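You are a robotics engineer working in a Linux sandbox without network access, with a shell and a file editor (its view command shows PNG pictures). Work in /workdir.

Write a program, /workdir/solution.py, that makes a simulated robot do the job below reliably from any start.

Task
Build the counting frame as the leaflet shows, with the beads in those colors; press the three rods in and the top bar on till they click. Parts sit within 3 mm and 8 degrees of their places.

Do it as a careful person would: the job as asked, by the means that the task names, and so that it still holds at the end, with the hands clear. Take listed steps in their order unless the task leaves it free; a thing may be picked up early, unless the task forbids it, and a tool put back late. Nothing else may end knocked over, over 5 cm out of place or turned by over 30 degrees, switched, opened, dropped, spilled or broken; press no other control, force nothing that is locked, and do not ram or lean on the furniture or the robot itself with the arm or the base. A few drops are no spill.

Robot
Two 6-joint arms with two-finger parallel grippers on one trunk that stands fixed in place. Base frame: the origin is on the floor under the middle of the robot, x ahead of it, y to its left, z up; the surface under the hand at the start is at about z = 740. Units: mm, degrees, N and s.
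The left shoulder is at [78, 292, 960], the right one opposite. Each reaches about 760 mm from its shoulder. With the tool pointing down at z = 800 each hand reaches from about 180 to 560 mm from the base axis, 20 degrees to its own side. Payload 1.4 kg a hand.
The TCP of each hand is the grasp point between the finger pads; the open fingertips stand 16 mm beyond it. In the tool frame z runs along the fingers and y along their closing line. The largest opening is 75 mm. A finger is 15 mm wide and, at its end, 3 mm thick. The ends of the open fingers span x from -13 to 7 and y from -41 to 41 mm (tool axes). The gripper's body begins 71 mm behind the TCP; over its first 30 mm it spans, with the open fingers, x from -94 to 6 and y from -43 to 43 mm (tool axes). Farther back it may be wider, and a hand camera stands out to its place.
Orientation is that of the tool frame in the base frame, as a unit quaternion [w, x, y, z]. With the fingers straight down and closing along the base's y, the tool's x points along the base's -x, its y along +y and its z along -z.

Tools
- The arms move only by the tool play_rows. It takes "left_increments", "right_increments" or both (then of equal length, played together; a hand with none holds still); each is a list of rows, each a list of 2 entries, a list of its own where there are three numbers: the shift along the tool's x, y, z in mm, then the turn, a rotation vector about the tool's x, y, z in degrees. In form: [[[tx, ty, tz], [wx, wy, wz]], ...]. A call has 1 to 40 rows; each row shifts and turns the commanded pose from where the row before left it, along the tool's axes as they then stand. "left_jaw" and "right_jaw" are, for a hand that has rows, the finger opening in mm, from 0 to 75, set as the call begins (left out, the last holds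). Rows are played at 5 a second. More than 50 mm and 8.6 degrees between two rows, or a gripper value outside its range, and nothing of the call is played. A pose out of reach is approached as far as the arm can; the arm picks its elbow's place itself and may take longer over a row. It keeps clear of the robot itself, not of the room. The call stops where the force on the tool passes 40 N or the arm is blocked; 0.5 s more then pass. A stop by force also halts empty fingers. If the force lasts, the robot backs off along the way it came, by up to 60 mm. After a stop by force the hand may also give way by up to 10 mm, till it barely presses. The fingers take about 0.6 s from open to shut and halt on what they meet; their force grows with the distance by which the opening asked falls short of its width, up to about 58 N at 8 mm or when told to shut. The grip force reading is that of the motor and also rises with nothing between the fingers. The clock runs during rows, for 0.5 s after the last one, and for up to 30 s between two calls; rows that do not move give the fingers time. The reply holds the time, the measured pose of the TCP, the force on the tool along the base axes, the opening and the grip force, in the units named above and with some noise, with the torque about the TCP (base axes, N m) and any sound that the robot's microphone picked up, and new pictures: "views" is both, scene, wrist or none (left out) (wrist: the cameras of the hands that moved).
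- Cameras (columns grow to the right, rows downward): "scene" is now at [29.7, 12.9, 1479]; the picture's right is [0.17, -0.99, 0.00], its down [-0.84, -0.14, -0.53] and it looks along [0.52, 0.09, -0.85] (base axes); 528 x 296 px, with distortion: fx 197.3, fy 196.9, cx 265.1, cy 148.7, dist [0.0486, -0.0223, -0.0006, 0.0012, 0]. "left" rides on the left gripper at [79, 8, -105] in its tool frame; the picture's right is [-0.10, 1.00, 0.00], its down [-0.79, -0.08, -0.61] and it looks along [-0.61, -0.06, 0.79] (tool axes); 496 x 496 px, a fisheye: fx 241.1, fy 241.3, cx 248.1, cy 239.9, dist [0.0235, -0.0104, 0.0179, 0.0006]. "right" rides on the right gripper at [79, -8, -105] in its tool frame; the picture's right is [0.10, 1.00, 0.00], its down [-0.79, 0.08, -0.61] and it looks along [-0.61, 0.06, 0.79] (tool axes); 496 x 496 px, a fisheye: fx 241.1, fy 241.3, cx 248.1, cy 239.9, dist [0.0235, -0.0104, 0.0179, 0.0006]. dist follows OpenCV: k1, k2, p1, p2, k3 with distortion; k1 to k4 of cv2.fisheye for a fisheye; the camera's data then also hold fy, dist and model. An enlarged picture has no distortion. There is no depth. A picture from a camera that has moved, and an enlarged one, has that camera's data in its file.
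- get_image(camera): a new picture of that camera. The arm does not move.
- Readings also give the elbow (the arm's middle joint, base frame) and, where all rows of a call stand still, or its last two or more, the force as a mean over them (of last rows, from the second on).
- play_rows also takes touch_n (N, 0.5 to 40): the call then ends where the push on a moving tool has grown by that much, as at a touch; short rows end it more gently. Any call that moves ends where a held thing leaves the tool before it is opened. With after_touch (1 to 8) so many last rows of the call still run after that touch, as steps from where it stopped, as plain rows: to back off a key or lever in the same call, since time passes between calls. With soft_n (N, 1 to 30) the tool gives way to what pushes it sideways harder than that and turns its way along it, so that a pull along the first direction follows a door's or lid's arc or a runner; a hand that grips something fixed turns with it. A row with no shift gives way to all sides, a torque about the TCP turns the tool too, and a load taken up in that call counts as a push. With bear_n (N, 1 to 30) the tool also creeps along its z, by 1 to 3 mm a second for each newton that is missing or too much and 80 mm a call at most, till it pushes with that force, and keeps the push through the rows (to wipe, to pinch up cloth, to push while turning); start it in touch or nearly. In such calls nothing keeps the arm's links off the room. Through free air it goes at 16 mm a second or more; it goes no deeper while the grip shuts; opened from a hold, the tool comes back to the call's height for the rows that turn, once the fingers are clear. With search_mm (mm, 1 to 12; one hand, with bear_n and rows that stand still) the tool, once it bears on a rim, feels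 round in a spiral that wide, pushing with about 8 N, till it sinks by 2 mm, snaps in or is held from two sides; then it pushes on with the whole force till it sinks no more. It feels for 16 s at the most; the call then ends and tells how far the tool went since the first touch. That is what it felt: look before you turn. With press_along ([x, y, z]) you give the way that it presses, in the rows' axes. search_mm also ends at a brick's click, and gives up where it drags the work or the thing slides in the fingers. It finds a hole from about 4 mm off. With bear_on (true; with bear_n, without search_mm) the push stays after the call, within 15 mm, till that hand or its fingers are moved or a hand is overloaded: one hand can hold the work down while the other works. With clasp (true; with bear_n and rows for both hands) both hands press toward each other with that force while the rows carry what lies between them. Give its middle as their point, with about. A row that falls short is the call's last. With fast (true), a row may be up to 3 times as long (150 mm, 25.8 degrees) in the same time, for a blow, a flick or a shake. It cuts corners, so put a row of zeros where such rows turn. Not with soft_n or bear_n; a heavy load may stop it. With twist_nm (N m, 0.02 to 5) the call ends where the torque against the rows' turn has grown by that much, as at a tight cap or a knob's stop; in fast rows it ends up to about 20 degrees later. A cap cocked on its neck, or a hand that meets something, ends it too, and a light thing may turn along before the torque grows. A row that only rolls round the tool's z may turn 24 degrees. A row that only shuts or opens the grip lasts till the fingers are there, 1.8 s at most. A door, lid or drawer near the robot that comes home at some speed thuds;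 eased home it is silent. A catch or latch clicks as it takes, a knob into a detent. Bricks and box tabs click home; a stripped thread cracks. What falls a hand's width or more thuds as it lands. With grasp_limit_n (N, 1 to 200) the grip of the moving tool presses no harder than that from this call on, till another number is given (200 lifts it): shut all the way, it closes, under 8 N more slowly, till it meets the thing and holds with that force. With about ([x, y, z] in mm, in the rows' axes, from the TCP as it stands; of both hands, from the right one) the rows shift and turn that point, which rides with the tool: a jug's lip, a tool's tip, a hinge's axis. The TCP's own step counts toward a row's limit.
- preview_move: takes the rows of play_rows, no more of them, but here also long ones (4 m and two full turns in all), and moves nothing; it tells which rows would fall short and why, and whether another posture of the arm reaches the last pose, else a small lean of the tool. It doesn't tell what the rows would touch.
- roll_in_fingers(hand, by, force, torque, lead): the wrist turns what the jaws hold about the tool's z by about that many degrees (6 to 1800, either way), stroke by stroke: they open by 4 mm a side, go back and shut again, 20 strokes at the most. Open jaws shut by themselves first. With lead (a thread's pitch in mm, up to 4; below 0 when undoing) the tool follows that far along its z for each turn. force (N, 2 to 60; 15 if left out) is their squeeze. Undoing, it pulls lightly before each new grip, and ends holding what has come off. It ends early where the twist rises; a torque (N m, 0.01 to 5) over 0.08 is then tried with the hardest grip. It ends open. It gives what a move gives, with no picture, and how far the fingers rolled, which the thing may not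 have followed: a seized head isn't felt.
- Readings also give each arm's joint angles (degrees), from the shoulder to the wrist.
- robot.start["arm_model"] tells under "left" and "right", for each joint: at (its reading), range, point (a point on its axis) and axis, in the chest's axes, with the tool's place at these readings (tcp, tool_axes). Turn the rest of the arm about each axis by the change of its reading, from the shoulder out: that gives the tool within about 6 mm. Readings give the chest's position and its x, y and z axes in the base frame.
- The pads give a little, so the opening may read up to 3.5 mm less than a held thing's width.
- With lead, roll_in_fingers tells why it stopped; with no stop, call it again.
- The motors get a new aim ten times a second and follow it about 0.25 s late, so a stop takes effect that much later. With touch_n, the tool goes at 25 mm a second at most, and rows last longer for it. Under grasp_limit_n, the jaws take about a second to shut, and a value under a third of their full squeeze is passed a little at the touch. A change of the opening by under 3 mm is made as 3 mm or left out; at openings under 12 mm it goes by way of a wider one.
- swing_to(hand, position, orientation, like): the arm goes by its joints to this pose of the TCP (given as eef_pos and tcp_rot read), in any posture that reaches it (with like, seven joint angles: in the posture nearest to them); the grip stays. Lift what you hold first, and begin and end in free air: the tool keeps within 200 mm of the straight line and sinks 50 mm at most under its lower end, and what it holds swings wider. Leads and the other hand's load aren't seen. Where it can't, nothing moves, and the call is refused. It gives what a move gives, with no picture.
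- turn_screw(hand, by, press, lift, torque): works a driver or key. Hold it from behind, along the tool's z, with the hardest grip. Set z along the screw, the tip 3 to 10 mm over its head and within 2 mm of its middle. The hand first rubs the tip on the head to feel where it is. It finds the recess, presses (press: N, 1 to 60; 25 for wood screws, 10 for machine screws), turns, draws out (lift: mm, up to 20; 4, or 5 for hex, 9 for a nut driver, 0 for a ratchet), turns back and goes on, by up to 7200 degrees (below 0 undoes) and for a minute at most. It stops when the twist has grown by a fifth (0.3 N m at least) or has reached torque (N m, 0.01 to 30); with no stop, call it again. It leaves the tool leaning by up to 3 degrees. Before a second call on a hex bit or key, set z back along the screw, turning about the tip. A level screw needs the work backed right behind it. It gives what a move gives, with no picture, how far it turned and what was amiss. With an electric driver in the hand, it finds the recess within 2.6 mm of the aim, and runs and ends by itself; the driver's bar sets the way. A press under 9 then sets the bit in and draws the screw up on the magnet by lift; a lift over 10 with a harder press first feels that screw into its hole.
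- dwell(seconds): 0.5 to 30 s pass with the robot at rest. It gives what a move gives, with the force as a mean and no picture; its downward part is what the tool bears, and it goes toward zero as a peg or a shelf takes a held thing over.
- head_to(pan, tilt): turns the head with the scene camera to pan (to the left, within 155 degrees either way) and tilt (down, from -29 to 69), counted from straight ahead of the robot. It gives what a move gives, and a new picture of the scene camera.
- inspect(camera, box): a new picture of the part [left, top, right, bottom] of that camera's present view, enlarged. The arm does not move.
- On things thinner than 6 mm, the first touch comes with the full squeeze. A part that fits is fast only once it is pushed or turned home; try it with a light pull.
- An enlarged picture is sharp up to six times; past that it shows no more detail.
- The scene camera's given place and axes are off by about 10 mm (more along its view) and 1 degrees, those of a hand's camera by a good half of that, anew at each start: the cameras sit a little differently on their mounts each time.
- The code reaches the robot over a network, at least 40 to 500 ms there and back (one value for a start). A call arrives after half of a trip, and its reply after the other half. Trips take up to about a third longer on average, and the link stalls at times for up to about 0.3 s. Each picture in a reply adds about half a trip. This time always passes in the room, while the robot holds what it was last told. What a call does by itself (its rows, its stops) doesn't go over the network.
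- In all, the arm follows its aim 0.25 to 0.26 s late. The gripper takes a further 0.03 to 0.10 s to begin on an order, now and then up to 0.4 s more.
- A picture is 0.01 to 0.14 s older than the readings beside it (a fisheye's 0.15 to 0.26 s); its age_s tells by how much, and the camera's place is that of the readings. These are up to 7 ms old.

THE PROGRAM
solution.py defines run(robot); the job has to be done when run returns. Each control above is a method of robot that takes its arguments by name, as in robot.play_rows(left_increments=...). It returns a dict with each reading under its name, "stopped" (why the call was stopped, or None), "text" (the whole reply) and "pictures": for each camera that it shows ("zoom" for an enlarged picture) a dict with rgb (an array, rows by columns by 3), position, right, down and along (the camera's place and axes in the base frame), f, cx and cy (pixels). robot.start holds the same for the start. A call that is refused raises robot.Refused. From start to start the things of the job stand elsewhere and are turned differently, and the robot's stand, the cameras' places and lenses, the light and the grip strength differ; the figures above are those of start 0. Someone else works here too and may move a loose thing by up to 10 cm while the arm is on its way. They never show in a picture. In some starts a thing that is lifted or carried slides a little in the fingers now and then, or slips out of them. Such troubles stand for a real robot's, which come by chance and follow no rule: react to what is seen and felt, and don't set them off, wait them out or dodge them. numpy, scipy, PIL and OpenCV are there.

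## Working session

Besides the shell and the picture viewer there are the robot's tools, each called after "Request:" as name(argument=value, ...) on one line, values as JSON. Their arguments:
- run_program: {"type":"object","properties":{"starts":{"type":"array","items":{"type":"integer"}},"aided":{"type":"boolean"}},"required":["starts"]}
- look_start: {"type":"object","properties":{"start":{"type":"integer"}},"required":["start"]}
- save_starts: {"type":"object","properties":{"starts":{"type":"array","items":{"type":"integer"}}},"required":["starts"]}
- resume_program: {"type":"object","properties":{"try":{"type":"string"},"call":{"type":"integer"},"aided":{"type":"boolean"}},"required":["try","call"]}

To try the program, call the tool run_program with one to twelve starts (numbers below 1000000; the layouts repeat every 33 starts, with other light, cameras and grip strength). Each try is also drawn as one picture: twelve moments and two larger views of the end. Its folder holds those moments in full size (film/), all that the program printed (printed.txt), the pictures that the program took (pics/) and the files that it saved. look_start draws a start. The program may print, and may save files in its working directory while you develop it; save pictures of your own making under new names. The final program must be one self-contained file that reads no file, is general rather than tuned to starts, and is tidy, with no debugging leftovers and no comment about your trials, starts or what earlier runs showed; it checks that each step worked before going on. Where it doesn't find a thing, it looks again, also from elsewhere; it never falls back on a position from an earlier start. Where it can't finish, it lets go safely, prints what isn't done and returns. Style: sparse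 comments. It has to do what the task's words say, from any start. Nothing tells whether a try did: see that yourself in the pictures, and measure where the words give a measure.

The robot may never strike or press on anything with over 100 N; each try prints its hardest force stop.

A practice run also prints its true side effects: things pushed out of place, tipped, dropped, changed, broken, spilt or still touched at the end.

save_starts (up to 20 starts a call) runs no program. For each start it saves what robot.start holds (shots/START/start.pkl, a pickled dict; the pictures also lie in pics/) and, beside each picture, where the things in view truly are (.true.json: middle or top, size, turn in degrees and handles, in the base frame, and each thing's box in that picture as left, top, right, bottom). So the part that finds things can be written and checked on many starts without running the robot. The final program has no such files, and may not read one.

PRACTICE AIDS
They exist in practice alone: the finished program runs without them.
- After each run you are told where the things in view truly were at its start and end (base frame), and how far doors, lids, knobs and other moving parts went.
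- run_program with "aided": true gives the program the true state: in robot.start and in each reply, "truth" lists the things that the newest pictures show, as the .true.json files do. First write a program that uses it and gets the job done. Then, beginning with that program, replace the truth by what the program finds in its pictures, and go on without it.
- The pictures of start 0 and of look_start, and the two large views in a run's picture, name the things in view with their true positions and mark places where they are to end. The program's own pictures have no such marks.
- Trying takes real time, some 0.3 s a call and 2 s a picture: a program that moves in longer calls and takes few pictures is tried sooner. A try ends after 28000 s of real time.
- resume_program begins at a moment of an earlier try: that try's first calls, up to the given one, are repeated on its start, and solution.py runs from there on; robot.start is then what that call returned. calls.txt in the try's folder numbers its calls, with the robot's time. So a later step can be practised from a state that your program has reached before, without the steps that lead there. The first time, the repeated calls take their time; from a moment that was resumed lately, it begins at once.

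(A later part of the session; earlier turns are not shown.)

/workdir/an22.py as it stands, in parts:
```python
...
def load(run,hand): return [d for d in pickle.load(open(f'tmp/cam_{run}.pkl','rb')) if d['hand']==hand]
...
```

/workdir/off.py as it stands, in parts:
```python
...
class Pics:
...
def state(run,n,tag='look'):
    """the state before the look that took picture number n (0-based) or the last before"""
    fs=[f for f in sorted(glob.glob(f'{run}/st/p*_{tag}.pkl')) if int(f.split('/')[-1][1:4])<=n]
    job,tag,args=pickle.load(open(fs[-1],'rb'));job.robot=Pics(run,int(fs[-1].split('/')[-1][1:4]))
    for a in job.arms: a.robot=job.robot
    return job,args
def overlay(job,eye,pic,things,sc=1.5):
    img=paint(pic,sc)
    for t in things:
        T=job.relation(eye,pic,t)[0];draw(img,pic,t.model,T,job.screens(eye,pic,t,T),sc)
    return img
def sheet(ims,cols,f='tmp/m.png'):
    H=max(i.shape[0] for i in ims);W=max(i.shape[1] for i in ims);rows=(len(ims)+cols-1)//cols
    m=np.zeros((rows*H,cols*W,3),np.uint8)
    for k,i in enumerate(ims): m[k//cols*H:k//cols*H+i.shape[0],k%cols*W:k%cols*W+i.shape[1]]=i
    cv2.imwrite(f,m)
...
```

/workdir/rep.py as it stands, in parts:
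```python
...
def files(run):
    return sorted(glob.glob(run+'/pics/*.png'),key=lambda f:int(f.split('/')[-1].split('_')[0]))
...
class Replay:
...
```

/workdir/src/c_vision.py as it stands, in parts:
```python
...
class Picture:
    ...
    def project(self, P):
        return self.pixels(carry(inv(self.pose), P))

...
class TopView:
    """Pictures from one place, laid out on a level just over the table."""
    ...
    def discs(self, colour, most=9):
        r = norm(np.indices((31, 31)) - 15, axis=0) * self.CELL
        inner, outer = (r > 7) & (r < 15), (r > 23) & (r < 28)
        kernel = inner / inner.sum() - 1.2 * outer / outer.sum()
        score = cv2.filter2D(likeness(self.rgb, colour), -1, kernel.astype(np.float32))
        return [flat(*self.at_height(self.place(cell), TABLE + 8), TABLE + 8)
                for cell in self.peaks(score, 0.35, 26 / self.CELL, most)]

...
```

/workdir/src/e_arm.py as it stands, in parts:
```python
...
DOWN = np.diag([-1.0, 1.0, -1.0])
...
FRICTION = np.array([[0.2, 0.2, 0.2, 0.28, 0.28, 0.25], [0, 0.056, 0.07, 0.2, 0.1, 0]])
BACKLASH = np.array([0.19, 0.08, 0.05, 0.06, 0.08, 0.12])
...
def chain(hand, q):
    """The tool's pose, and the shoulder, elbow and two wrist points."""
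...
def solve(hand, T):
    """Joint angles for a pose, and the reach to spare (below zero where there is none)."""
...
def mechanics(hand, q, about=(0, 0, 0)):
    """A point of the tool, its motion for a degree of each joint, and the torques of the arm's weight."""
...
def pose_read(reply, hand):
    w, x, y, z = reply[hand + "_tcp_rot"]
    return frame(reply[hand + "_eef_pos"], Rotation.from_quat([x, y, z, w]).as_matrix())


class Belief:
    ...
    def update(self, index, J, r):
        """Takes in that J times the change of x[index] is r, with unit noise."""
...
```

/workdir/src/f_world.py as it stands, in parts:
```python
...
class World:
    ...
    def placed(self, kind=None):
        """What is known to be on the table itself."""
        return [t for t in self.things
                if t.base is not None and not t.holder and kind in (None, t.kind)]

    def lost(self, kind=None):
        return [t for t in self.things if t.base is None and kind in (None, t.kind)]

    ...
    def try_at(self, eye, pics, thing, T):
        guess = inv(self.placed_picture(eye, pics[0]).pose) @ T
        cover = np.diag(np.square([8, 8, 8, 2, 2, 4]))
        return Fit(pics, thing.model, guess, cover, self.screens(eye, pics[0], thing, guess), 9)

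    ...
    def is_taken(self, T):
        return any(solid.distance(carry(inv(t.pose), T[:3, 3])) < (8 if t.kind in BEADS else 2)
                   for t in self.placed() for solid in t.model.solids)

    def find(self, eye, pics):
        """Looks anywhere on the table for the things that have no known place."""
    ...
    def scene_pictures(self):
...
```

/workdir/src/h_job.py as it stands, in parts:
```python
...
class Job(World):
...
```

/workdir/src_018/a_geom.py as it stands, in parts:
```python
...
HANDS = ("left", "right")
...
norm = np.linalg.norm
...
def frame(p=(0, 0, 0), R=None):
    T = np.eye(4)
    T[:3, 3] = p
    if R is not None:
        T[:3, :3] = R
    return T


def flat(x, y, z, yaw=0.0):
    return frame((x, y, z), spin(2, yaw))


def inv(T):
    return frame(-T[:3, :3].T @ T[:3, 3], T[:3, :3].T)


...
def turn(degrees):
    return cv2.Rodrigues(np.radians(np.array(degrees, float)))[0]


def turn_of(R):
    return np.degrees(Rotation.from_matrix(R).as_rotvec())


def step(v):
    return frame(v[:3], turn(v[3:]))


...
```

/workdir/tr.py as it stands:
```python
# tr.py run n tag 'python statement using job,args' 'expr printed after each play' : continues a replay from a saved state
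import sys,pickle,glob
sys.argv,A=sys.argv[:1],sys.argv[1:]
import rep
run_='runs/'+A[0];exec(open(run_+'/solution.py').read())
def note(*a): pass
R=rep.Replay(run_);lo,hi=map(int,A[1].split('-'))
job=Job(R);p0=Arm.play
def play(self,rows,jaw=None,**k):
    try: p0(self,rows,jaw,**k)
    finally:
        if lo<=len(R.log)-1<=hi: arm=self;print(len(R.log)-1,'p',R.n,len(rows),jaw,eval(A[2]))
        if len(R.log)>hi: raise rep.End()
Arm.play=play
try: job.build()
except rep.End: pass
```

```bash
cd /workdir && cat > an41.py <<'E'
exec(open('off.py').read())
np.set_printoptions(precision=2)
run='runs/022_start1'
L=pickle.load(open(run+'/log.pkl','rb'));P=Pics(run,0);last={};d=[]
st=pickle.load(open('shots/1/start.pkl','rb'))
import rep
R=rep.Replay(run);job=Job(R);arms={a.name:a for a in job.arms}
for k,a,r in L[1:]:
    if k in('get_image','inspect'):
        f=P.files[P.n];P.n+=1
        if a['camera']!='scene':
            j=json.load(open(f[:-4]+'.json'));j['rgb']=np.zeros((4,4,3));h=a['camera']
            q=solve(h,Picture(j,1).read@inv(arms[h].nominal))[0]
            d.append(np.r_[k=='inspect',q-solve(h,pose_read(last,h))[0]])
    else: last.update(r)
d=np.array(d);print('pic-read rms',d[d[:,0]==0,1:].std(0),d[d[:,0]==1,1:].std(0))
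D=pickle.load(open('tmp/cmd_022_start1.pkl','rb'))
for a,b in zip(D,D[1:]):
    if 507<=b[1]<=523 or 586<=b[1]<=591: print(b[1],b[2],b[9][:6],'dc',b[4]-a[4],'dq',b[5]-a[5],'lag',b[4]-b[5])
print(b[6])
for k,a,r in L[510:514]: print(a.get('right_increments') and np.round(a['right_increments'],2).reshape(-1,6),r.get('right_joint angles'),r.get('t'))
E
python an41.py
```

```text
pic-read rms [0.04 0.09 0.16 0.13 0.09 0.08] [0.04 0.11 0.19 0.15 0.09 0.06]
507 15 mount dc [-13.65  37.58 -93.38  68.63  -6.03 -16.69] dq [-13.4   36.38 -93.53  68.15  -4.8  -16.15] lag [-0.41 -0.54  0.79 -0.31 -0.78 -0.42]
510 2 thread dc [-0.08 -2.67  3.3  -2.21 -0.32 -0.51] dq [-0.18  0.17 -0.27 -0.06 -0.59 -0.72] lag [-0.32 -3.38  4.36 -2.46 -0.51 -0.22]
511 2 settle dc [ 0.46 -0.24  0.12 -0.2   0.14  0.65] dq [ 0.14 -0.65  1.39 -1.02  0.06  0.15] lag [ 0.   -2.97  3.09 -1.64 -0.43  0.29]
512 2 settle dc [ 0.46 -0.07  0.12 -0.11  0.14  0.29] dq [ 0.22 -0.15  0.25 -0.3  -0.01  0.47] lag [ 0.24 -2.9   2.95 -1.45 -0.28  0.11]
513 2 settle dc [ 0.2  -0.03  0.05 -0.05  0.14 -0.72] dq [ 0.14  0.05 -0.13  0.17 -0.03 -0.41] lag [ 0.3  -2.98  3.13 -1.67 -0.1  -0.2 ]
514 7 thread dc [-0.05 -1.07  6.44 -5.14  0.17 -0.05] dq [ 0.06 -2.28  6.34 -5.06  0.06 -0.01] lag [ 0.19 -1.78  3.23 -1.75  0.01 -0.24]
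515 5 thread dc [-0.34  2.49  0.75 -0.7   0.19 -0.04] dq [-0.09 -0.    0.42 -0.48  0.03  0.28] lag [-0.07  0.72  3.56 -1.97  0.17 -0.56]
516 4 thread dc [ -0.5    2.39 -12.03   9.13   0.15  -0.11] dq [ -0.29   4.86 -11.26   8.41  -0.09  -0.24] lag [-0.29 -1.75  2.78 -1.25  0.4  -0.43]
519 2 thread dc [-0.24 -3.78  5.36 -3.51 -1.1  -0.06] dq [-0.2  -1.49  4.04 -2.54 -0.28  0.1 ] lag [-0.33 -4.03  4.1  -2.22 -0.42 -0.6 ]
520 2 settle dc [-0.04 -0.18  0.12 -0.18 -0.16 -0.06] dq [ 0.01 -0.27  0.03  0.03  0.04 -0.35] lag [-0.38 -3.95  4.19 -2.42 -0.62 -0.31]
521 2 settle dc [-0.04 -0.02  0.01 -0.01 -0.15  0.84] dq [-0.09 -0.59  0.7  -0.67 -0.21  0.33] lag [-0.34 -3.39  3.5  -1.76 -0.56  0.2 ]
522 2 settle dc [ 0.17 -0.06  0.06 -0.07 -0.01  0.24] dq [ 0.03  0.16 -0.46  0.28  0.01  0.04] lag [-0.2  -3.61  4.02 -2.11 -0.57  0.41]
523 6 thread dc [ 0.28 -1.    6.3  -5.1  -0.    0.07] dq [ 0.2  -3.09  7.56 -5.98  0.03  0.59] lag [-0.12 -1.52  2.76 -1.23 -0.6  -0.12]
587 3 thread dc [-0.45 -2.21  3.68 -2.47 -1.1  -0.06] dq [-0.21 -0.57  2.4  -1.21 -0.32 -0.49] lag [-0.37 -2.76  3.35 -1.8  -0.55 -0.07]
588 2 settle dc [-0.1  -0.29  0.23 -0.28 -0.26  0.85] dq [-0.14  0.02  0.53 -0.49 -0.26  0.41] lag [-0.33 -3.07  3.05 -1.59 -0.55  0.36]
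589 2 settle dc [ 0.15 -0.01  0.19 -0.16 -0.05  0.08] dq [-0.   -0.19  0.65 -0.46 -0.   -0.01] lag [-0.18 -2.89  2.59 -1.28 -0.6   0.45]
590 2 settle dc [ 0.18 -0.02  0.06  0.8  -0.05  0.08] dq [ 0.1  -0.06  0.05  0.3  -0.09 -0.  ] lag [-0.1  -2.85  2.61 -0.78 -0.55  0.53]
591 5 thread dc [ 0.28 -0.73  5.66 -5.56  0.22  0.1 ] dq [ 0.19 -1.43  5.71 -4.99 -0.08  0.31] lag [-0.   -2.16  2.55 -1.35 -0.25  0.32]
[[-0.45 -1.63  1.35 -1.22 -0.3  -0.24]
 [ 0.52 -0.94  2.37 -0.73  0.42  0.4 ]]
[[-6.67 -0.29 -7.15  1.03 -0.67 -1.34]
 [ 0.24  0.1   0.36 -0.01 -0.12 -0.14]] [17.1, 59.4, 0.0, 34.2, 70.8, 49.8, -65.7] 806.8
[[-3.7   0.77  0.4   0.05 -0.02  0.01]
 [-0.07  0.98  1.02 -0.09  0.04  0.1 ]] [17.3, 59.3, 0.0, 34.4, 70.6, 49.8, -65.7] 807.7
[[-2.19  1.11  1.76 -0.12  0.06 -0.06]
 [-0.39  0.79  0.72 -0.09  0.04 -0.03]] [17.5, 59.0, 0.0, 35.0, 70.1, 49.8, -65.3] 808.7
[[-1.14 -0.27  0.86 -0.01  0.06 -0.86]
 [ 0.17  0.35  0.17 -0.04  0.05 -0.04]] [17.6, 59.1, 0.0, 34.8, 70.3, 49.8, -65.6] 809.7
```

```bash
cd /workdir && cat > an42.py <<'E'
exec(open('off.py').read())
from scipy.optimize import least_squares
np.set_printoptions(precision=2)
def fused(r,h):
    T=pose_read(r,h);qj=np.delete(r[h+'_joint angles'],2);q=qj.copy()
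    for _ in range(2):
        p,J,_=mechanics(h,q);Tq=chain(h,q)[0]
        e=np.r_[T[:3,3]-p,turn_of(T[:3,:3]@Tq[:3,:3].T)];W=np.r_[[1/.1]*3,[1/.07]*3]
        q=q+np.linalg.lstsq(np.vstack([J*W[:,None],np.eye(6)/.05]),np.r_[e*W,(qj-q)/.05],rcond=None)[0]
    return q,qj,e
def load(run,h):
    L=pickle.load(open(f'runs/{run}/log.pkl','rb'));D={d[1]:d for d in pickle.load(open(f'tmp/cmd_{run}.pkl','rb'))}
    T0=T=pose_read(L[0][2],h);q=fused(L[0][2],h)[0];out=[];res=[]
    for i,(k,a,r) in enumerate(L):
        if k!='play_rows' or h+'_increments' not in a: continue
        cs=[]
        for v in a[h+'_increments']:
            T=T@step(np.r_[v[0],v[1]]);cs.append(T)
        q1,qj,e=fused(r,h);res.append(np.r_[q1-qj,e])
        d=D.get(i);ok=d is not None and d[3] and d[9] in('travel','line','settle','thread','approach','back_out','park','mount','is_seated','calibrate') 
        qs=np.array([solve(h,C)[0] for C in cs[-6:]]) 
        Ji=[]
        for qq in qs:
            p,J,w=mechanics(h,qq);A=np.eye(6);A[:3,3:]=np.radians(np.cross(np.eye(3),p-T0[:3,3]).T);Ji.append(np.linalg.solve(J,A))
        out.append(dict(i=i,q0=q,q1=q1,cs=qs,Ji=np.array(Ji),w=w,ok=ok,n=len(cs),who=d and d[9],held=d and d[7]));q=q1
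    return T0,out,np.array(res)
def predict(d,x):
    e,b0,b1,c,g=x[:6],x[6:12],x[12:18],x[18:24],x[24:30]
    b=b0+b1*np.abs(d['w']);cs=d['cs']+d['Ji']@e-c-g*d['w']
    q=d['q0'] if d['n']<=6 else cs[0]-np.sign(cs[1]-cs[0])*b
    for cmd in cs: q=np.clip(q,cmd-b,cmd+b)
    return q
X0=np.r_[np.zeros(6),FRICTION[0]+BACKLASH,FRICTION[1],np.zeros(12)];SP=np.r_[5,5,5,1,1,1,[.3]*6,[.1]*6,[.3]*6,[.05]*6]
if __name__=='__main__':
  for run in sys.argv[1:]:
    for h in HANDS:
        T0,out,res=load(run,h);use=[d for d in out if d['ok']]
        f=lambda x:np.r_[np.concatenate([(predict(d,x)-d['q1'])/.15 for d in use]),(x-X0)/SP]
        x=least_squares(f,X0,loss='soft_l1',x_scale=SP,max_nfev=12).x
        r=np.array([predict(d,x)-d['q1'] for d in use]);small=np.array([d['n']<=5 for d in use])
        print(run,h,len(use),'tilt0',turn_of(DOWN@T0[:3,:3].T),'E',x[:6],'\n  b0',x[6:12],'b1',x[12:18],'\n  c',x[18:24],'g',x[24:],'\n  mad',1.48*np.median(np.abs(r[small]),0),1.48*np.median(np.abs(r[~small]),0))
  print(res.std(0),res.mean(0))
E
python an42.py 022_start1 022_start5 > tmp/a.txt & python an42.py 022_start3 022_start9 > tmp/b.txt; wait; cat tmp/a.txt tmp/b.txt
```

```text
022_start1 left 39 tilt0 [ 0.46 -0.23  0.34] E [-0.19 -0.02 -1.03  0.01  0.07  0.05] 
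  b0 [0.2  0.07 0.07 0.39 0.35 0.27] b1 [0.   0.08 0.09 0.2  0.1  0.  ] 
  c [ 0.    0.17 -0.04 -0.21  0.04  0.02] g [ 0.   -0.01 -0.   -0.01 -0.01  0.  ] 
  mad [0.05 0.13 0.22 0.16 0.1  0.1 ] [0.09 0.29 0.19 0.26 0.14 0.22]
022_start1 right 318 tilt0 [-0.46  0.    0.  ] E [ 2.47 -0.33  0.35 -0.3   0.18  0.15] 
  b0 [0.28 0.16 0.25 0.47 0.38 0.33] b1 [-0.    0.07  0.08  0.15  0.33 -0.  ] 
  c [ 0.01 -0.13  0.14  0.25  0.13 -0.24] g [ 0.   -0.01 -0.03 -0.06 -0.12  0.  ] 
  mad [0.11 0.3  0.4  0.44 0.11 0.13] [0.13 0.37 0.56 0.39 0.17 0.18]
022_start5 left 153 tilt0 [0.34 0.11 0.11] E [ 0.61 -2.25 -1.56  0.29  0.18  0.17] 
  b0 [0.27 0.4  0.03 0.31 0.42 0.33] b1 [0.   0.05 0.09 0.23 0.2  0.  ] 
  c [-0.02 -0.   -0.16 -0.06  0.14  0.02] g [-0.   -0.    0.05 -0.2  -0.02  0.  ] 
  mad [0.09 0.34 0.43 0.29 0.14 0.13] [0.15 0.49 0.54 0.42 0.29 0.16]
022_start5 right 126 tilt0 [ 0.8  -0.11  0.  ] E [-1.21 -0.62 -2.05  0.14  0.15  0.05] 
  b0 [0.23 0.16 0.26 0.28 0.37 0.31] b1 [-0.    0.07  0.04  0.2   0.14  0.  ] 
  c [ 0.01  0.46  0.02 -0.38 -0.13  0.  ] g [-0.   -0.05  0.05 -0.1  -0.02  0.  ] 
  mad [0.11 0.14 0.35 0.35 0.11 0.13] [0.15 0.25 0.34 0.3  0.17 0.21]
[0.03 0.03 0.03 0.02 0.02 0.02 0.03 0.02 0.02 0.04 0.05 0.04] [-0.  0.  0.  0.  0. -0. -0. -0. -0.  0. -0.  0.]
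022_start3 left 247 tilt0 [-0.11  0.69  0.11] E [ 0.85 -0.82  1.22  0.03  0.17  0.01] 
  b0 [0.25 0.34 0.06 0.32 0.34 0.35] b1 [-0.    0.05  0.1   0.27  0.17  0.  ] 
  c [-0.01  0.15 -0.24 -0.24 -0.02  0.02] g [ 0.   -0.01  0.01  0.31 -0.03  0.  ] 
  mad [0.1  0.15 0.27 0.34 0.15 0.11] [0.13 0.26 0.46 0.39 0.15 0.2 ]
022_start3 right 54 tilt0 [-0.11  0.11 -0.23] E [ 0.65  1.08  1.67  0.05 -0.1   0.08] 
  b0 [0.24 0.12 0.02 0.41 0.36 0.3 ] b1 [ 0.    0.06  0.12  0.26  0.13 -0.  ] 
  c [-0.01  0.04 -0.3   0.21 -0.08 -0.02] g [-0.   -0.02 -0.04 -0.01  0.01  0.  ] 
  mad [0.07 0.17 0.23 0.29 0.14 0.12] [0.14 0.14 0.19 0.26 0.18 0.12]
022_start9 left 92 tilt0 [-0.23  0.46  0.34] E [1.45 0.33 0.36 0.02 0.11 0.02] 
  b0 [0.24 0.05 0.43 0.38 0.36 0.34] b1 [ 0.    0.07  0.02  0.25  0.08 -0.  ] 
  c [ 0.02 -0.13 -0.17  0.16 -0.04  0.01] g [ 0.    0.02 -0.04  0.   -0.01  0.  ] 
  mad [0.15 0.16 0.22 0.31 0.08 0.1 ] [0.14 0.27 0.36 0.34 0.15 0.11]
022_start9 right 190 tilt0 [ 0.57 -0.11  0.23] E [0.56 0.43 0.67 0.06 0.01 0.08] 
  b0 [0.26 0.06 0.14 0.33 0.32 0.39] b1 [ 0.    0.08  0.08  0.27  0.17 -0.  ] 
  c [-0.02  0.04 -0.39 -0.03 -0.01 -0.01] g [ 0.   -0.02  0.06  0.02 -0.03  0.  ] 
  mad [0.1  0.12 0.26 0.27 0.14 0.11] [0.14 0.18 0.28 0.3  0.18 0.14]
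[0.03 0.03 0.02 0.02 0.02 0.02 0.03 0.02 0.02 0.03 0.04 0.04] [ 0.  0.  0. -0.  0. -0.  0.  0. -0. -0. -0. -0.]
```

```bash
cd /workdir && cat > an43.py <<'E'
exec(open('an42.py').read().split("if __name__")[0])
L=pickle.load(open('runs/022_start1/log.pkl','rb'))
q=np.array([fused(r,'left')[0] for k,a,r in L[499:598] if k=='play_rows']);print('idle',q.std(0),q[-1]-q[0])
T0,out,res=load('022_start1','right');e=np.array([2.47,-0.33,0.35,-0.3,0.18,0.15]);p=None
for d in out:
    c=(d['cs']+d['Ji']@e)[-1]
    if 499<=d['i']<=535: print(d['i'],d['n'],d['who'][:4],'dc',c-p,'dq',d['q1']-d['q0'],'lag',c-d['q1'])
    p=c
E
python an43.py
```

```text
idle [0.02 0.   0.   0.   0.02 0.01] [-0.05  0.   -0.   -0.   -0.03  0.03]
500 3 appr dc [-0.25  2.38  0.49 -3.03 -0.09 -0.16] dq [-0.09  2.28  0.24 -2.9  -0.11 -0.3 ] lag [-0.2   0.17  0.81  0.1  -0.42 -0.83]
501 5 appr dc [ 0.07  5.99  0.98 -6.88  0.13  0.67] dq [ 0.15  5.82  1.21 -6.81 -0.09  0.22] lag [-0.27  0.34  0.57  0.03 -0.21 -0.38]
502 2 sett dc [-0.15  0.32 -1.01  0.69  0.58  0.36] dq [-0.08  0.12 -0.41  0.62  0.01  0.32] lag [-0.34  0.54 -0.02  0.09  0.36 -0.33]
503 2 sett dc [-0.15  0.1  -0.27 -0.67  0.23 -0.76] dq [-0.14 -0.03 -0.25  0.12  0.05 -0.12] lag [-0.36  0.67 -0.04 -0.69  0.55 -0.98]
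504 2 sett dc [-0.15  0.   -0.08 -0.31  0.11 -0.19] dq [ 0.02  0.26 -0.22 -0.51  0.02 -0.15] lag [-0.53  0.41  0.1  -0.49  0.64 -1.01]
505 4 grip dc [0. 0. 0. 0. 0. 0.] dq [-0.13  0.02 -0.04 -0.4  -0.06 -0.09] lag [-0.4   0.39  0.15 -0.09  0.7  -0.93]
506 6 back dc [ -0.28 -10.46  -1.69  10.85  -0.21  -0.07] dq [-0.26 -8.68 -1.46 10.52  0.08 -0.57] lag [-0.42 -1.38 -0.08  0.24  0.4  -0.43]
507 15 moun dc [-13.4   39.18 -96.33  69.82  -5.8  -16.44] dq [-13.4   36.3  -93.4   68.11  -4.8  -16.11] lag [-0.42  1.5  -3.02  1.95 -0.6  -0.76]
510 2 thre dc [-0.08 -2.9   3.77 -2.45 -0.33 -0.52] dq [-0.18 -0.03  0.15 -0.34 -0.6  -0.7 ] lag [-0.32 -1.36  0.6  -0.16 -0.32 -0.57]
511 2 sett dc [ 0.46 -0.25  0.15 -0.21  0.13  0.65] dq [ 0.14 -0.07  0.23 -0.2   0.03  0.  ] lag [ 0.   -1.55  0.52 -0.17 -0.22  0.07]
512 2 sett dc [ 0.46 -0.08  0.14 -0.13  0.14  0.29] dq [ 0.22 -0.31  0.58 -0.51 -0.02  0.43] lag [ 0.24 -1.32  0.08  0.22 -0.07 -0.06]
513 2 sett dc [ 0.2  -0.04  0.06 -0.06  0.14 -0.72] dq [ 0.15  0.09 -0.2   0.2  -0.01 -0.33] lag [ 0.3  -1.44  0.34 -0.04  0.09 -0.46]
514 7 thre dc [-0.06 -1.4   7.09 -5.45  0.17 -0.06] dq [ 0.05 -2.41  6.61 -5.27  0.03  0.01] lag [ 0.18 -0.44  0.82 -0.23  0.23 -0.52]
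515 5 thre dc [-0.35  2.44  0.83 -0.73  0.2  -0.04] dq [-0.1  -0.07  0.56 -0.57  0.01  0.29] lag [-0.08  2.07  1.09 -0.39  0.42 -0.85]
516 4 thre dc [ -0.49   3.13 -13.51   9.84   0.15  -0.09] dq [ -0.25   4.64 -10.85   8.14   0.04  -0.18] lag [-0.31  0.57 -1.57  1.31  0.53 -0.75]
519 2 thre dc [-0.23 -4.15  6.13 -3.9  -1.1  -0.07] dq [-0.2  -1.02  3.1  -1.9  -0.3   0.  ] lag [-0.34 -2.56  1.46 -0.69 -0.27 -0.83]
520 2 sett dc [-0.04 -0.18  0.13 -0.18 -0.16 -0.06] dq [-0.02 -0.3   0.13 -0.05 -0.06 -0.38] lag [-0.37 -2.45  1.46 -0.82 -0.38 -0.51]
521 2 sett dc [-0.04 -0.02  0.01 -0.01 -0.15  0.84] dq [-0.07 -0.56  0.65 -0.63 -0.14  0.38] lag [-0.34 -1.91  0.82 -0.19 -0.39 -0.05]
522 2 sett dc [ 0.17 -0.07  0.07 -0.08 -0.01  0.24] dq [ 0.03 -0.2   0.23 -0.21  0.03  0.1 ] lag [-0.21 -1.77  0.66 -0.06 -0.42  0.09]
523 6 thre dc [ 0.27 -1.31  6.92 -5.39 -0.    0.06] dq [ 0.2  -2.9   7.19 -5.72  0.01  0.58] lag [-0.14 -0.18  0.38  0.27 -0.44 -0.43]
524 5 thre dc [ 0.29  2.38  0.98 -0.74  0.01 -0.77] dq [ 0.13  0.26 -0.21  0.12 -0.02 -0.07] lag [ 0.02  1.94  1.57 -0.59 -0.41 -1.13]
525 3 thre dc [  0.16   2.78 -13.02   9.48  -0.01  -0.32] dq [  0.03   4.85 -11.98   8.79  -0.2   -0.62] lag [ 0.15 -0.13  0.53  0.1  -0.22 -0.83]
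528 2 thre dc [-0.72 -3.8   5.87 -3.78 -0.26 -0.04] dq [-0.29 -1.94  5.14 -3.25 -0.2  -0.41] lag [-0.28 -1.98  1.25 -0.43 -0.28 -0.47]
529 2 sett dc [-0.21 -0.19  0.09 -0.13 -0.09  1.03] dq [-0.06 -0.42  0.22 -0.26 -0.13  0.62] lag [-0.43 -1.75  1.13 -0.3  -0.24 -0.06]
530 2 sett dc [-0.13 -0.06  0.05 -0.07  0.57 -0.42] dq [-0.19  0.11 -0.78  0.81  0.05 -0.22] lag [-0.37 -1.92  1.96 -1.19  0.28 -0.26]
531 2 sett dc [ 0.08 -0.02 -0.02  0.05  0.45 -0.22] dq [-0.   -0.32  0.85 -0.63  0.18 -0.08] lag [-0.29 -1.62  1.09 -0.51  0.54 -0.39]
532 7 thre dc [ 0.21 -1.19  6.74 -5.35 -0.14  0.35] dq [ 0.   -2.27  6.42 -5.29  0.02  0.31] lag [-0.08 -0.53  1.41 -0.57  0.39 -0.35]
533 5 thre dc [ 0.26  1.23  0.72 -0.66 -0.42 -0.33] dq [ 0.2  -0.58  1.34 -1.08 -0.05  0.17] lag [-0.02  1.28  0.79 -0.15  0.01 -0.85]
534 3 thre dc [  0.13   3.54 -12.51   9.28  -0.23  -0.11] dq [ 0.09  3.75 -9.57  7.24  0.02  0.01] lag [ 0.02  1.06 -2.15  1.89 -0.23 -0.97]
```

```bash
cd /workdir && cat > an44.py <<'E'
exec(open('an42.py').read().split("def load")[0])
B0=np.array([.25,.17,.15,.36,.36,.33]);B1=np.array([0,.068,.08,.23,.16,0])
def load(run,h):
    L=pickle.load(open(f'runs/{run}/log.pkl','rb'));D={d[1]:d for d in pickle.load(open(f'tmp/cmd_{run}.pkl','rb'))};out=[]
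    for i,(k,a,r) in enumerate(L):
        if k!='play_rows' or h+'_increments' not in a: continue
        S=[np.eye(4)]
        for v in a[h+'_increments']: S.append(S[-1]@step(np.r_[v[0],v[1]]))
        d=D.get(i);ok=d is not None and d[3] and d[9] in('travel','line','settle','thread','approach','back_out','park','mount','is_seated','calibrate','plug')
        if ok and d[9]=='thread' and len(S)>5: ok=None
        q=fused(r,h)[0];p,J,w=mechanics(h,q);out.append((S[1:][-6:],len(S)-1,q,ok,J,B0+B1*abs(w),d and d[9]))
    return pose_read(L[0][2],h),fused(L[0][2],h)[0],h,out
data=[load(f'022_start{n}',h) for n in(1,3,5,9) for h in HANDS]
def sim(gp,gr,gc=0,far=1):
    E=[];
    for T,q,h,out in data:
        c=np.zeros(6)
        for S,n,q1,ok,J,b,who in out:
            cs=[solve(h,T@s)[0]-c for s in S];T=T@S[-1]
            p=q if n<=6 else cs[0]-np.sign(cs[1]-cs[0])*b
            for cmd in cs: p=np.clip(p,cmd-b,cmd+b)
            if ok:
                E.append(np.r_[n<=5,q1[2]<45,J@(p-q1)])
                edge=np.abs(cs[-1]-p)>b-.02;lag=cs[-1]-q1
                r=np.where(edge,p-q1,lag-np.clip(lag,-b,b));v=J@r*(1 if n<=5 else far)
                T=frame(T[:3,3]-gp*v[:3],turn(-gr*v[3:])@T[:3,:3]);c+=gc*np.clip(r,-.5,.5)
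            q=q1
    E=np.array(E);f=lambda k:np.r_[np.percentile(norm(E[k,2:4],axis=1),[50,90]),np.percentile(abs(E[k,4]),[50,90]),np.percentile(norm(E[k,5:],axis=1),90)]
    print(gp,gr,gc,far,'small',f(E[:,0]>0),'stretched',f((E[:,0]>0)&(E[:,1]>0)),'long',f(E[:,0]==0),flush=True)
for a in ((0,0),(.3,0),(.5,0),(.7,0),(1,0),(.3,.3),(.5,.5),(.7,.7),(.5,.1),(.5,0,.1),(.4,.1,.1),(.5,.2,0,.5)): sim(*a)
E
python an44.py
```

```text
0 0 0 1 small [1.7  3.28 1.78 5.45 0.82] stretched [2.09 3.44 5.32 8.02 1.01] long [1.59 3.07 1.49 4.52 0.72]
0.3 0 0 1 small [1.2  2.7  1.2  3.75 0.81] stretched [0.99 2.08 1.29 3.79 1.01] long [1.33 2.75 1.29 4.01 0.72]
0.5 0 0 1 small [1.22 2.78 1.19 3.93 0.83] stretched [1.12 2.33 1.35 3.97 1.01] long [1.46 3.1  1.33 4.34 0.72]
0.7 0 0 1 small [1.22 2.8  1.18 4.11 0.85] stretched [1.09 2.48 1.41 4.02 1.01] long [1.55 3.31 1.47 4.43 0.73]
1 0 0 1 small [1.33 3.16 1.24 4.67 0.86] stretched [1.19 2.71 1.9  4.64 1.01] long [1.66 3.99 1.82 5.13 0.73]
0.3 0.3 0 1 small [1.06 2.27 0.98 3.18 0.54] stretched [1.05 2.03 1.25 3.73 0.58] long [1.22 2.59 1.09 3.45 0.63]
0.5 0.5 0 1 small [1.09 2.34 0.97 3.26 0.57] stretched [1.1  2.14 1.38 3.77 0.62] long [1.37 2.75 1.09 3.66 0.67]
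0.7 0.7 0 1 small [1.11 2.59 1.   3.43 0.65] stretched [1.22 2.84 1.48 4.19 0.68] long [1.5  2.83 1.22 3.93 0.71]
0.5 0.1 0 1 small [1.09 2.5  0.98 3.3  0.58] stretched [1.07 2.05 1.47 3.81 0.59] long [1.32 2.73 1.21 4.02 0.63]
0.5 0 0.1 1 small [1.18 2.64 1.02 3.53 0.61] stretched [1.05 2.25 1.44 3.14 0.56] long [1.47 3.24 1.38 4.16 0.6 ]
0.4 0.1 0.1 1 small [1.12 2.42 1.07 3.29 0.57] stretched [1.13 2.25 1.61 3.68 0.57] long [1.34 2.71 1.2  3.77 0.62]
0.5 0.2 0 0.5 small [1.1  2.42 0.97 3.29 0.57] stretched [0.99 1.83 1.3  3.97 0.58] long [1.28 2.68 1.12 3.73 0.63]
```

```bash
cd /workdir && python tr.py 022_start3 28-46 "arm.name,arm.gap,arm.pose[:3,3],arm.reply[arm.name+'_force'],carry(inv(job.foot.pose),carry(arm.pose,(0,0,7))) if job.foot.base is not None else ''" | sed 's/array//g;s/None//;s/[()]//g'; python - <<'E'
import cv2,numpy as np,glob
fs=sorted(glob.glob('runs/022_start3/pics/*.png'),key=lambda f:int(f.split('/')[-1].split('_')[0]))[4:]
print([f.split('/')[-1] for f in fs[14:27]])
ims=[cv2.resize(cv2.imread(fs[i]),None,fx=s,fy=s) for i,s in ((15,.9),(0,1.5),(16,1.5))]
H=max(i.shape[0] for i in ims);cv2.imwrite('tmp/m.png',np.hstack([np.pad(i,((0,H-i.shape[0]),(0,0),(0,0))) for i in ims]))
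E
```

```text
28 p 15 28 40.0 'right', 40.0, [485.5, 177.8, 821. ], [-5.0, -4.1, 1.7], [-34.2, -40.1,  77.5]
30 p 16 4  'right', 40.0, [499.7, 189. , 814.5], [-3.5, -5.0, 1.2], [-47.5, -27.9,  71. ]
31 p 16 7  'right', 40.0, [532.6, 216.4, 796.7], [-7.3, -8.1, 1.0], [-79.7,   0.3,  53.1]
32 p 16 4 0 'right', 19.8, [532.1, 216.2, 795.6], [0.0, -1.1, 1.0], [-79.5,  -0.1,  52. ]
33 p 16 8  'right', 19.8, [514.4, 206.9, 795. ], [8.6, 8.5, -0.5], [-67.7, -16.3,  51.5]
34 p 16 4  'right', 19.8, [513.4, 207.2, 795.3], [2.0, 2.3, -0.4], [-67.8, -17.4,  51.8]
35 p 16 3 40.0 'right', 39.6, [513.3, 207.3, 795.3], [0.7, 0.2, -0.2], [-67.9, -17.4,  51.8]
36 p 16 8  'right', 39.6, [466.5, 167.8, 818. ], [4.0, 3.8, -1.8], [-21.7, -57.6,  74.5]
37 p 16 35  'right', 39.6, [ 210. , -470.4,  998.8], [0.1, -0.1, 0.0], [ 620.6, -257.7,  251.5]
45 p 23 23 40.0 'left', 40.0, [499.8, 231.3, 824.5], [-3.5, 1.7, 0.3], [-87. , -59.8,  80.4]
['033_right.png', '036_right.png', '048_scene.png', '049_zoom.png', '050_zoom.png', '051_zoom.png', '052_zoom.png', '053_zoom.png', '054_zoom.png', '057_left.png', '059_left.png', '072_scene.png', '073_zoom.png']
```

View /workdir/tmp/m.png

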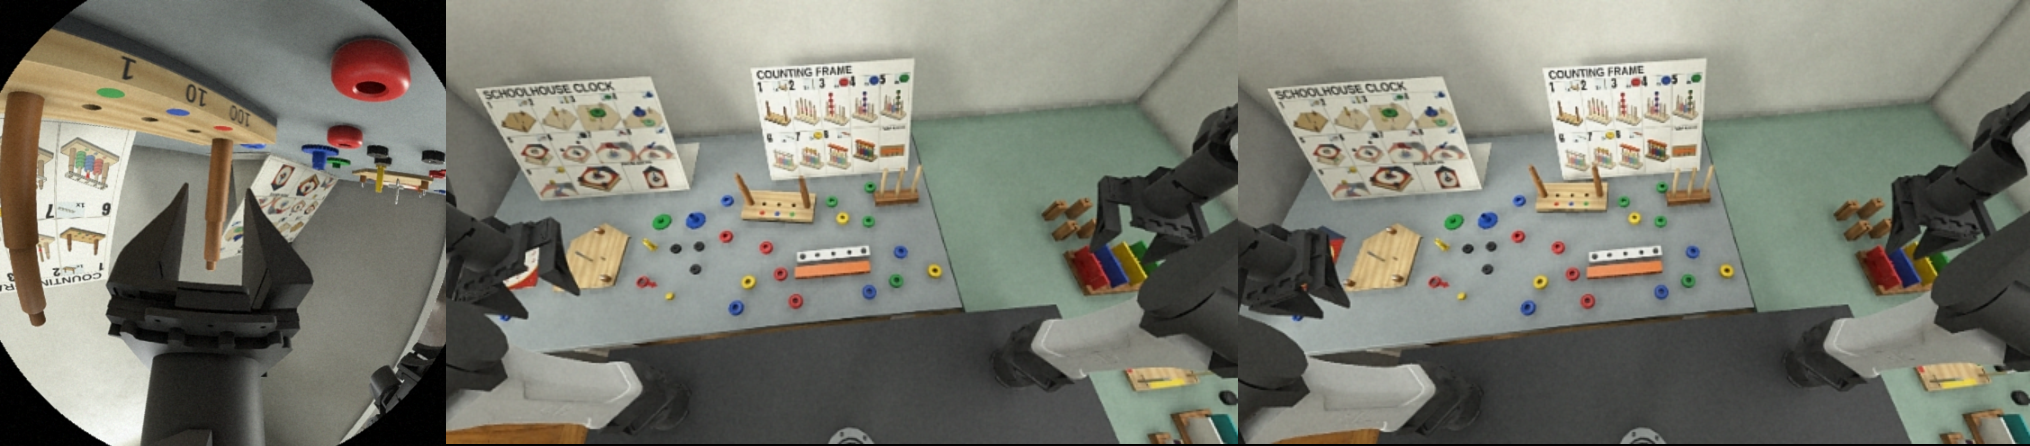

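```bash
cd /workdir && python rep.py runs/022_start6 >/dev/null; cat > t5.py <<'E'
exec(open('off.py').read())
job,_=state('runs/022_start6',0,'survey')
whole,pics=job.scene_pictures();job.find(job.head,pics)
view=TopView(pics);b=job.lost()[0]
ims=[]
for T in view.discs('blue'):
    f=job.try_at(job.head,pics,b,T);print(T[:2,3],round(f.share,2),f.count,job.is_taken(T))
T=flat(608,-87,748);k=np.argmin([norm(p.project(T[:3,3])-p.size/2) for p in pics])
sheet([overlay(job,job.head,pics[k],job.placed(),2)],1)
E
python t5.py
```

```text
[431.1  62.2] 1.0 92 True
[509.3 172.5] 1.0 60 True
[597.6 -80.2] 1.0 30 True
[ 613.6 -198.5] 0.71 10 False
[567.5 288.8] 0.51 11 False
[545.4 272.8] 0.66 13 False
[ 750.  -176.5] 0.14 4 False
```

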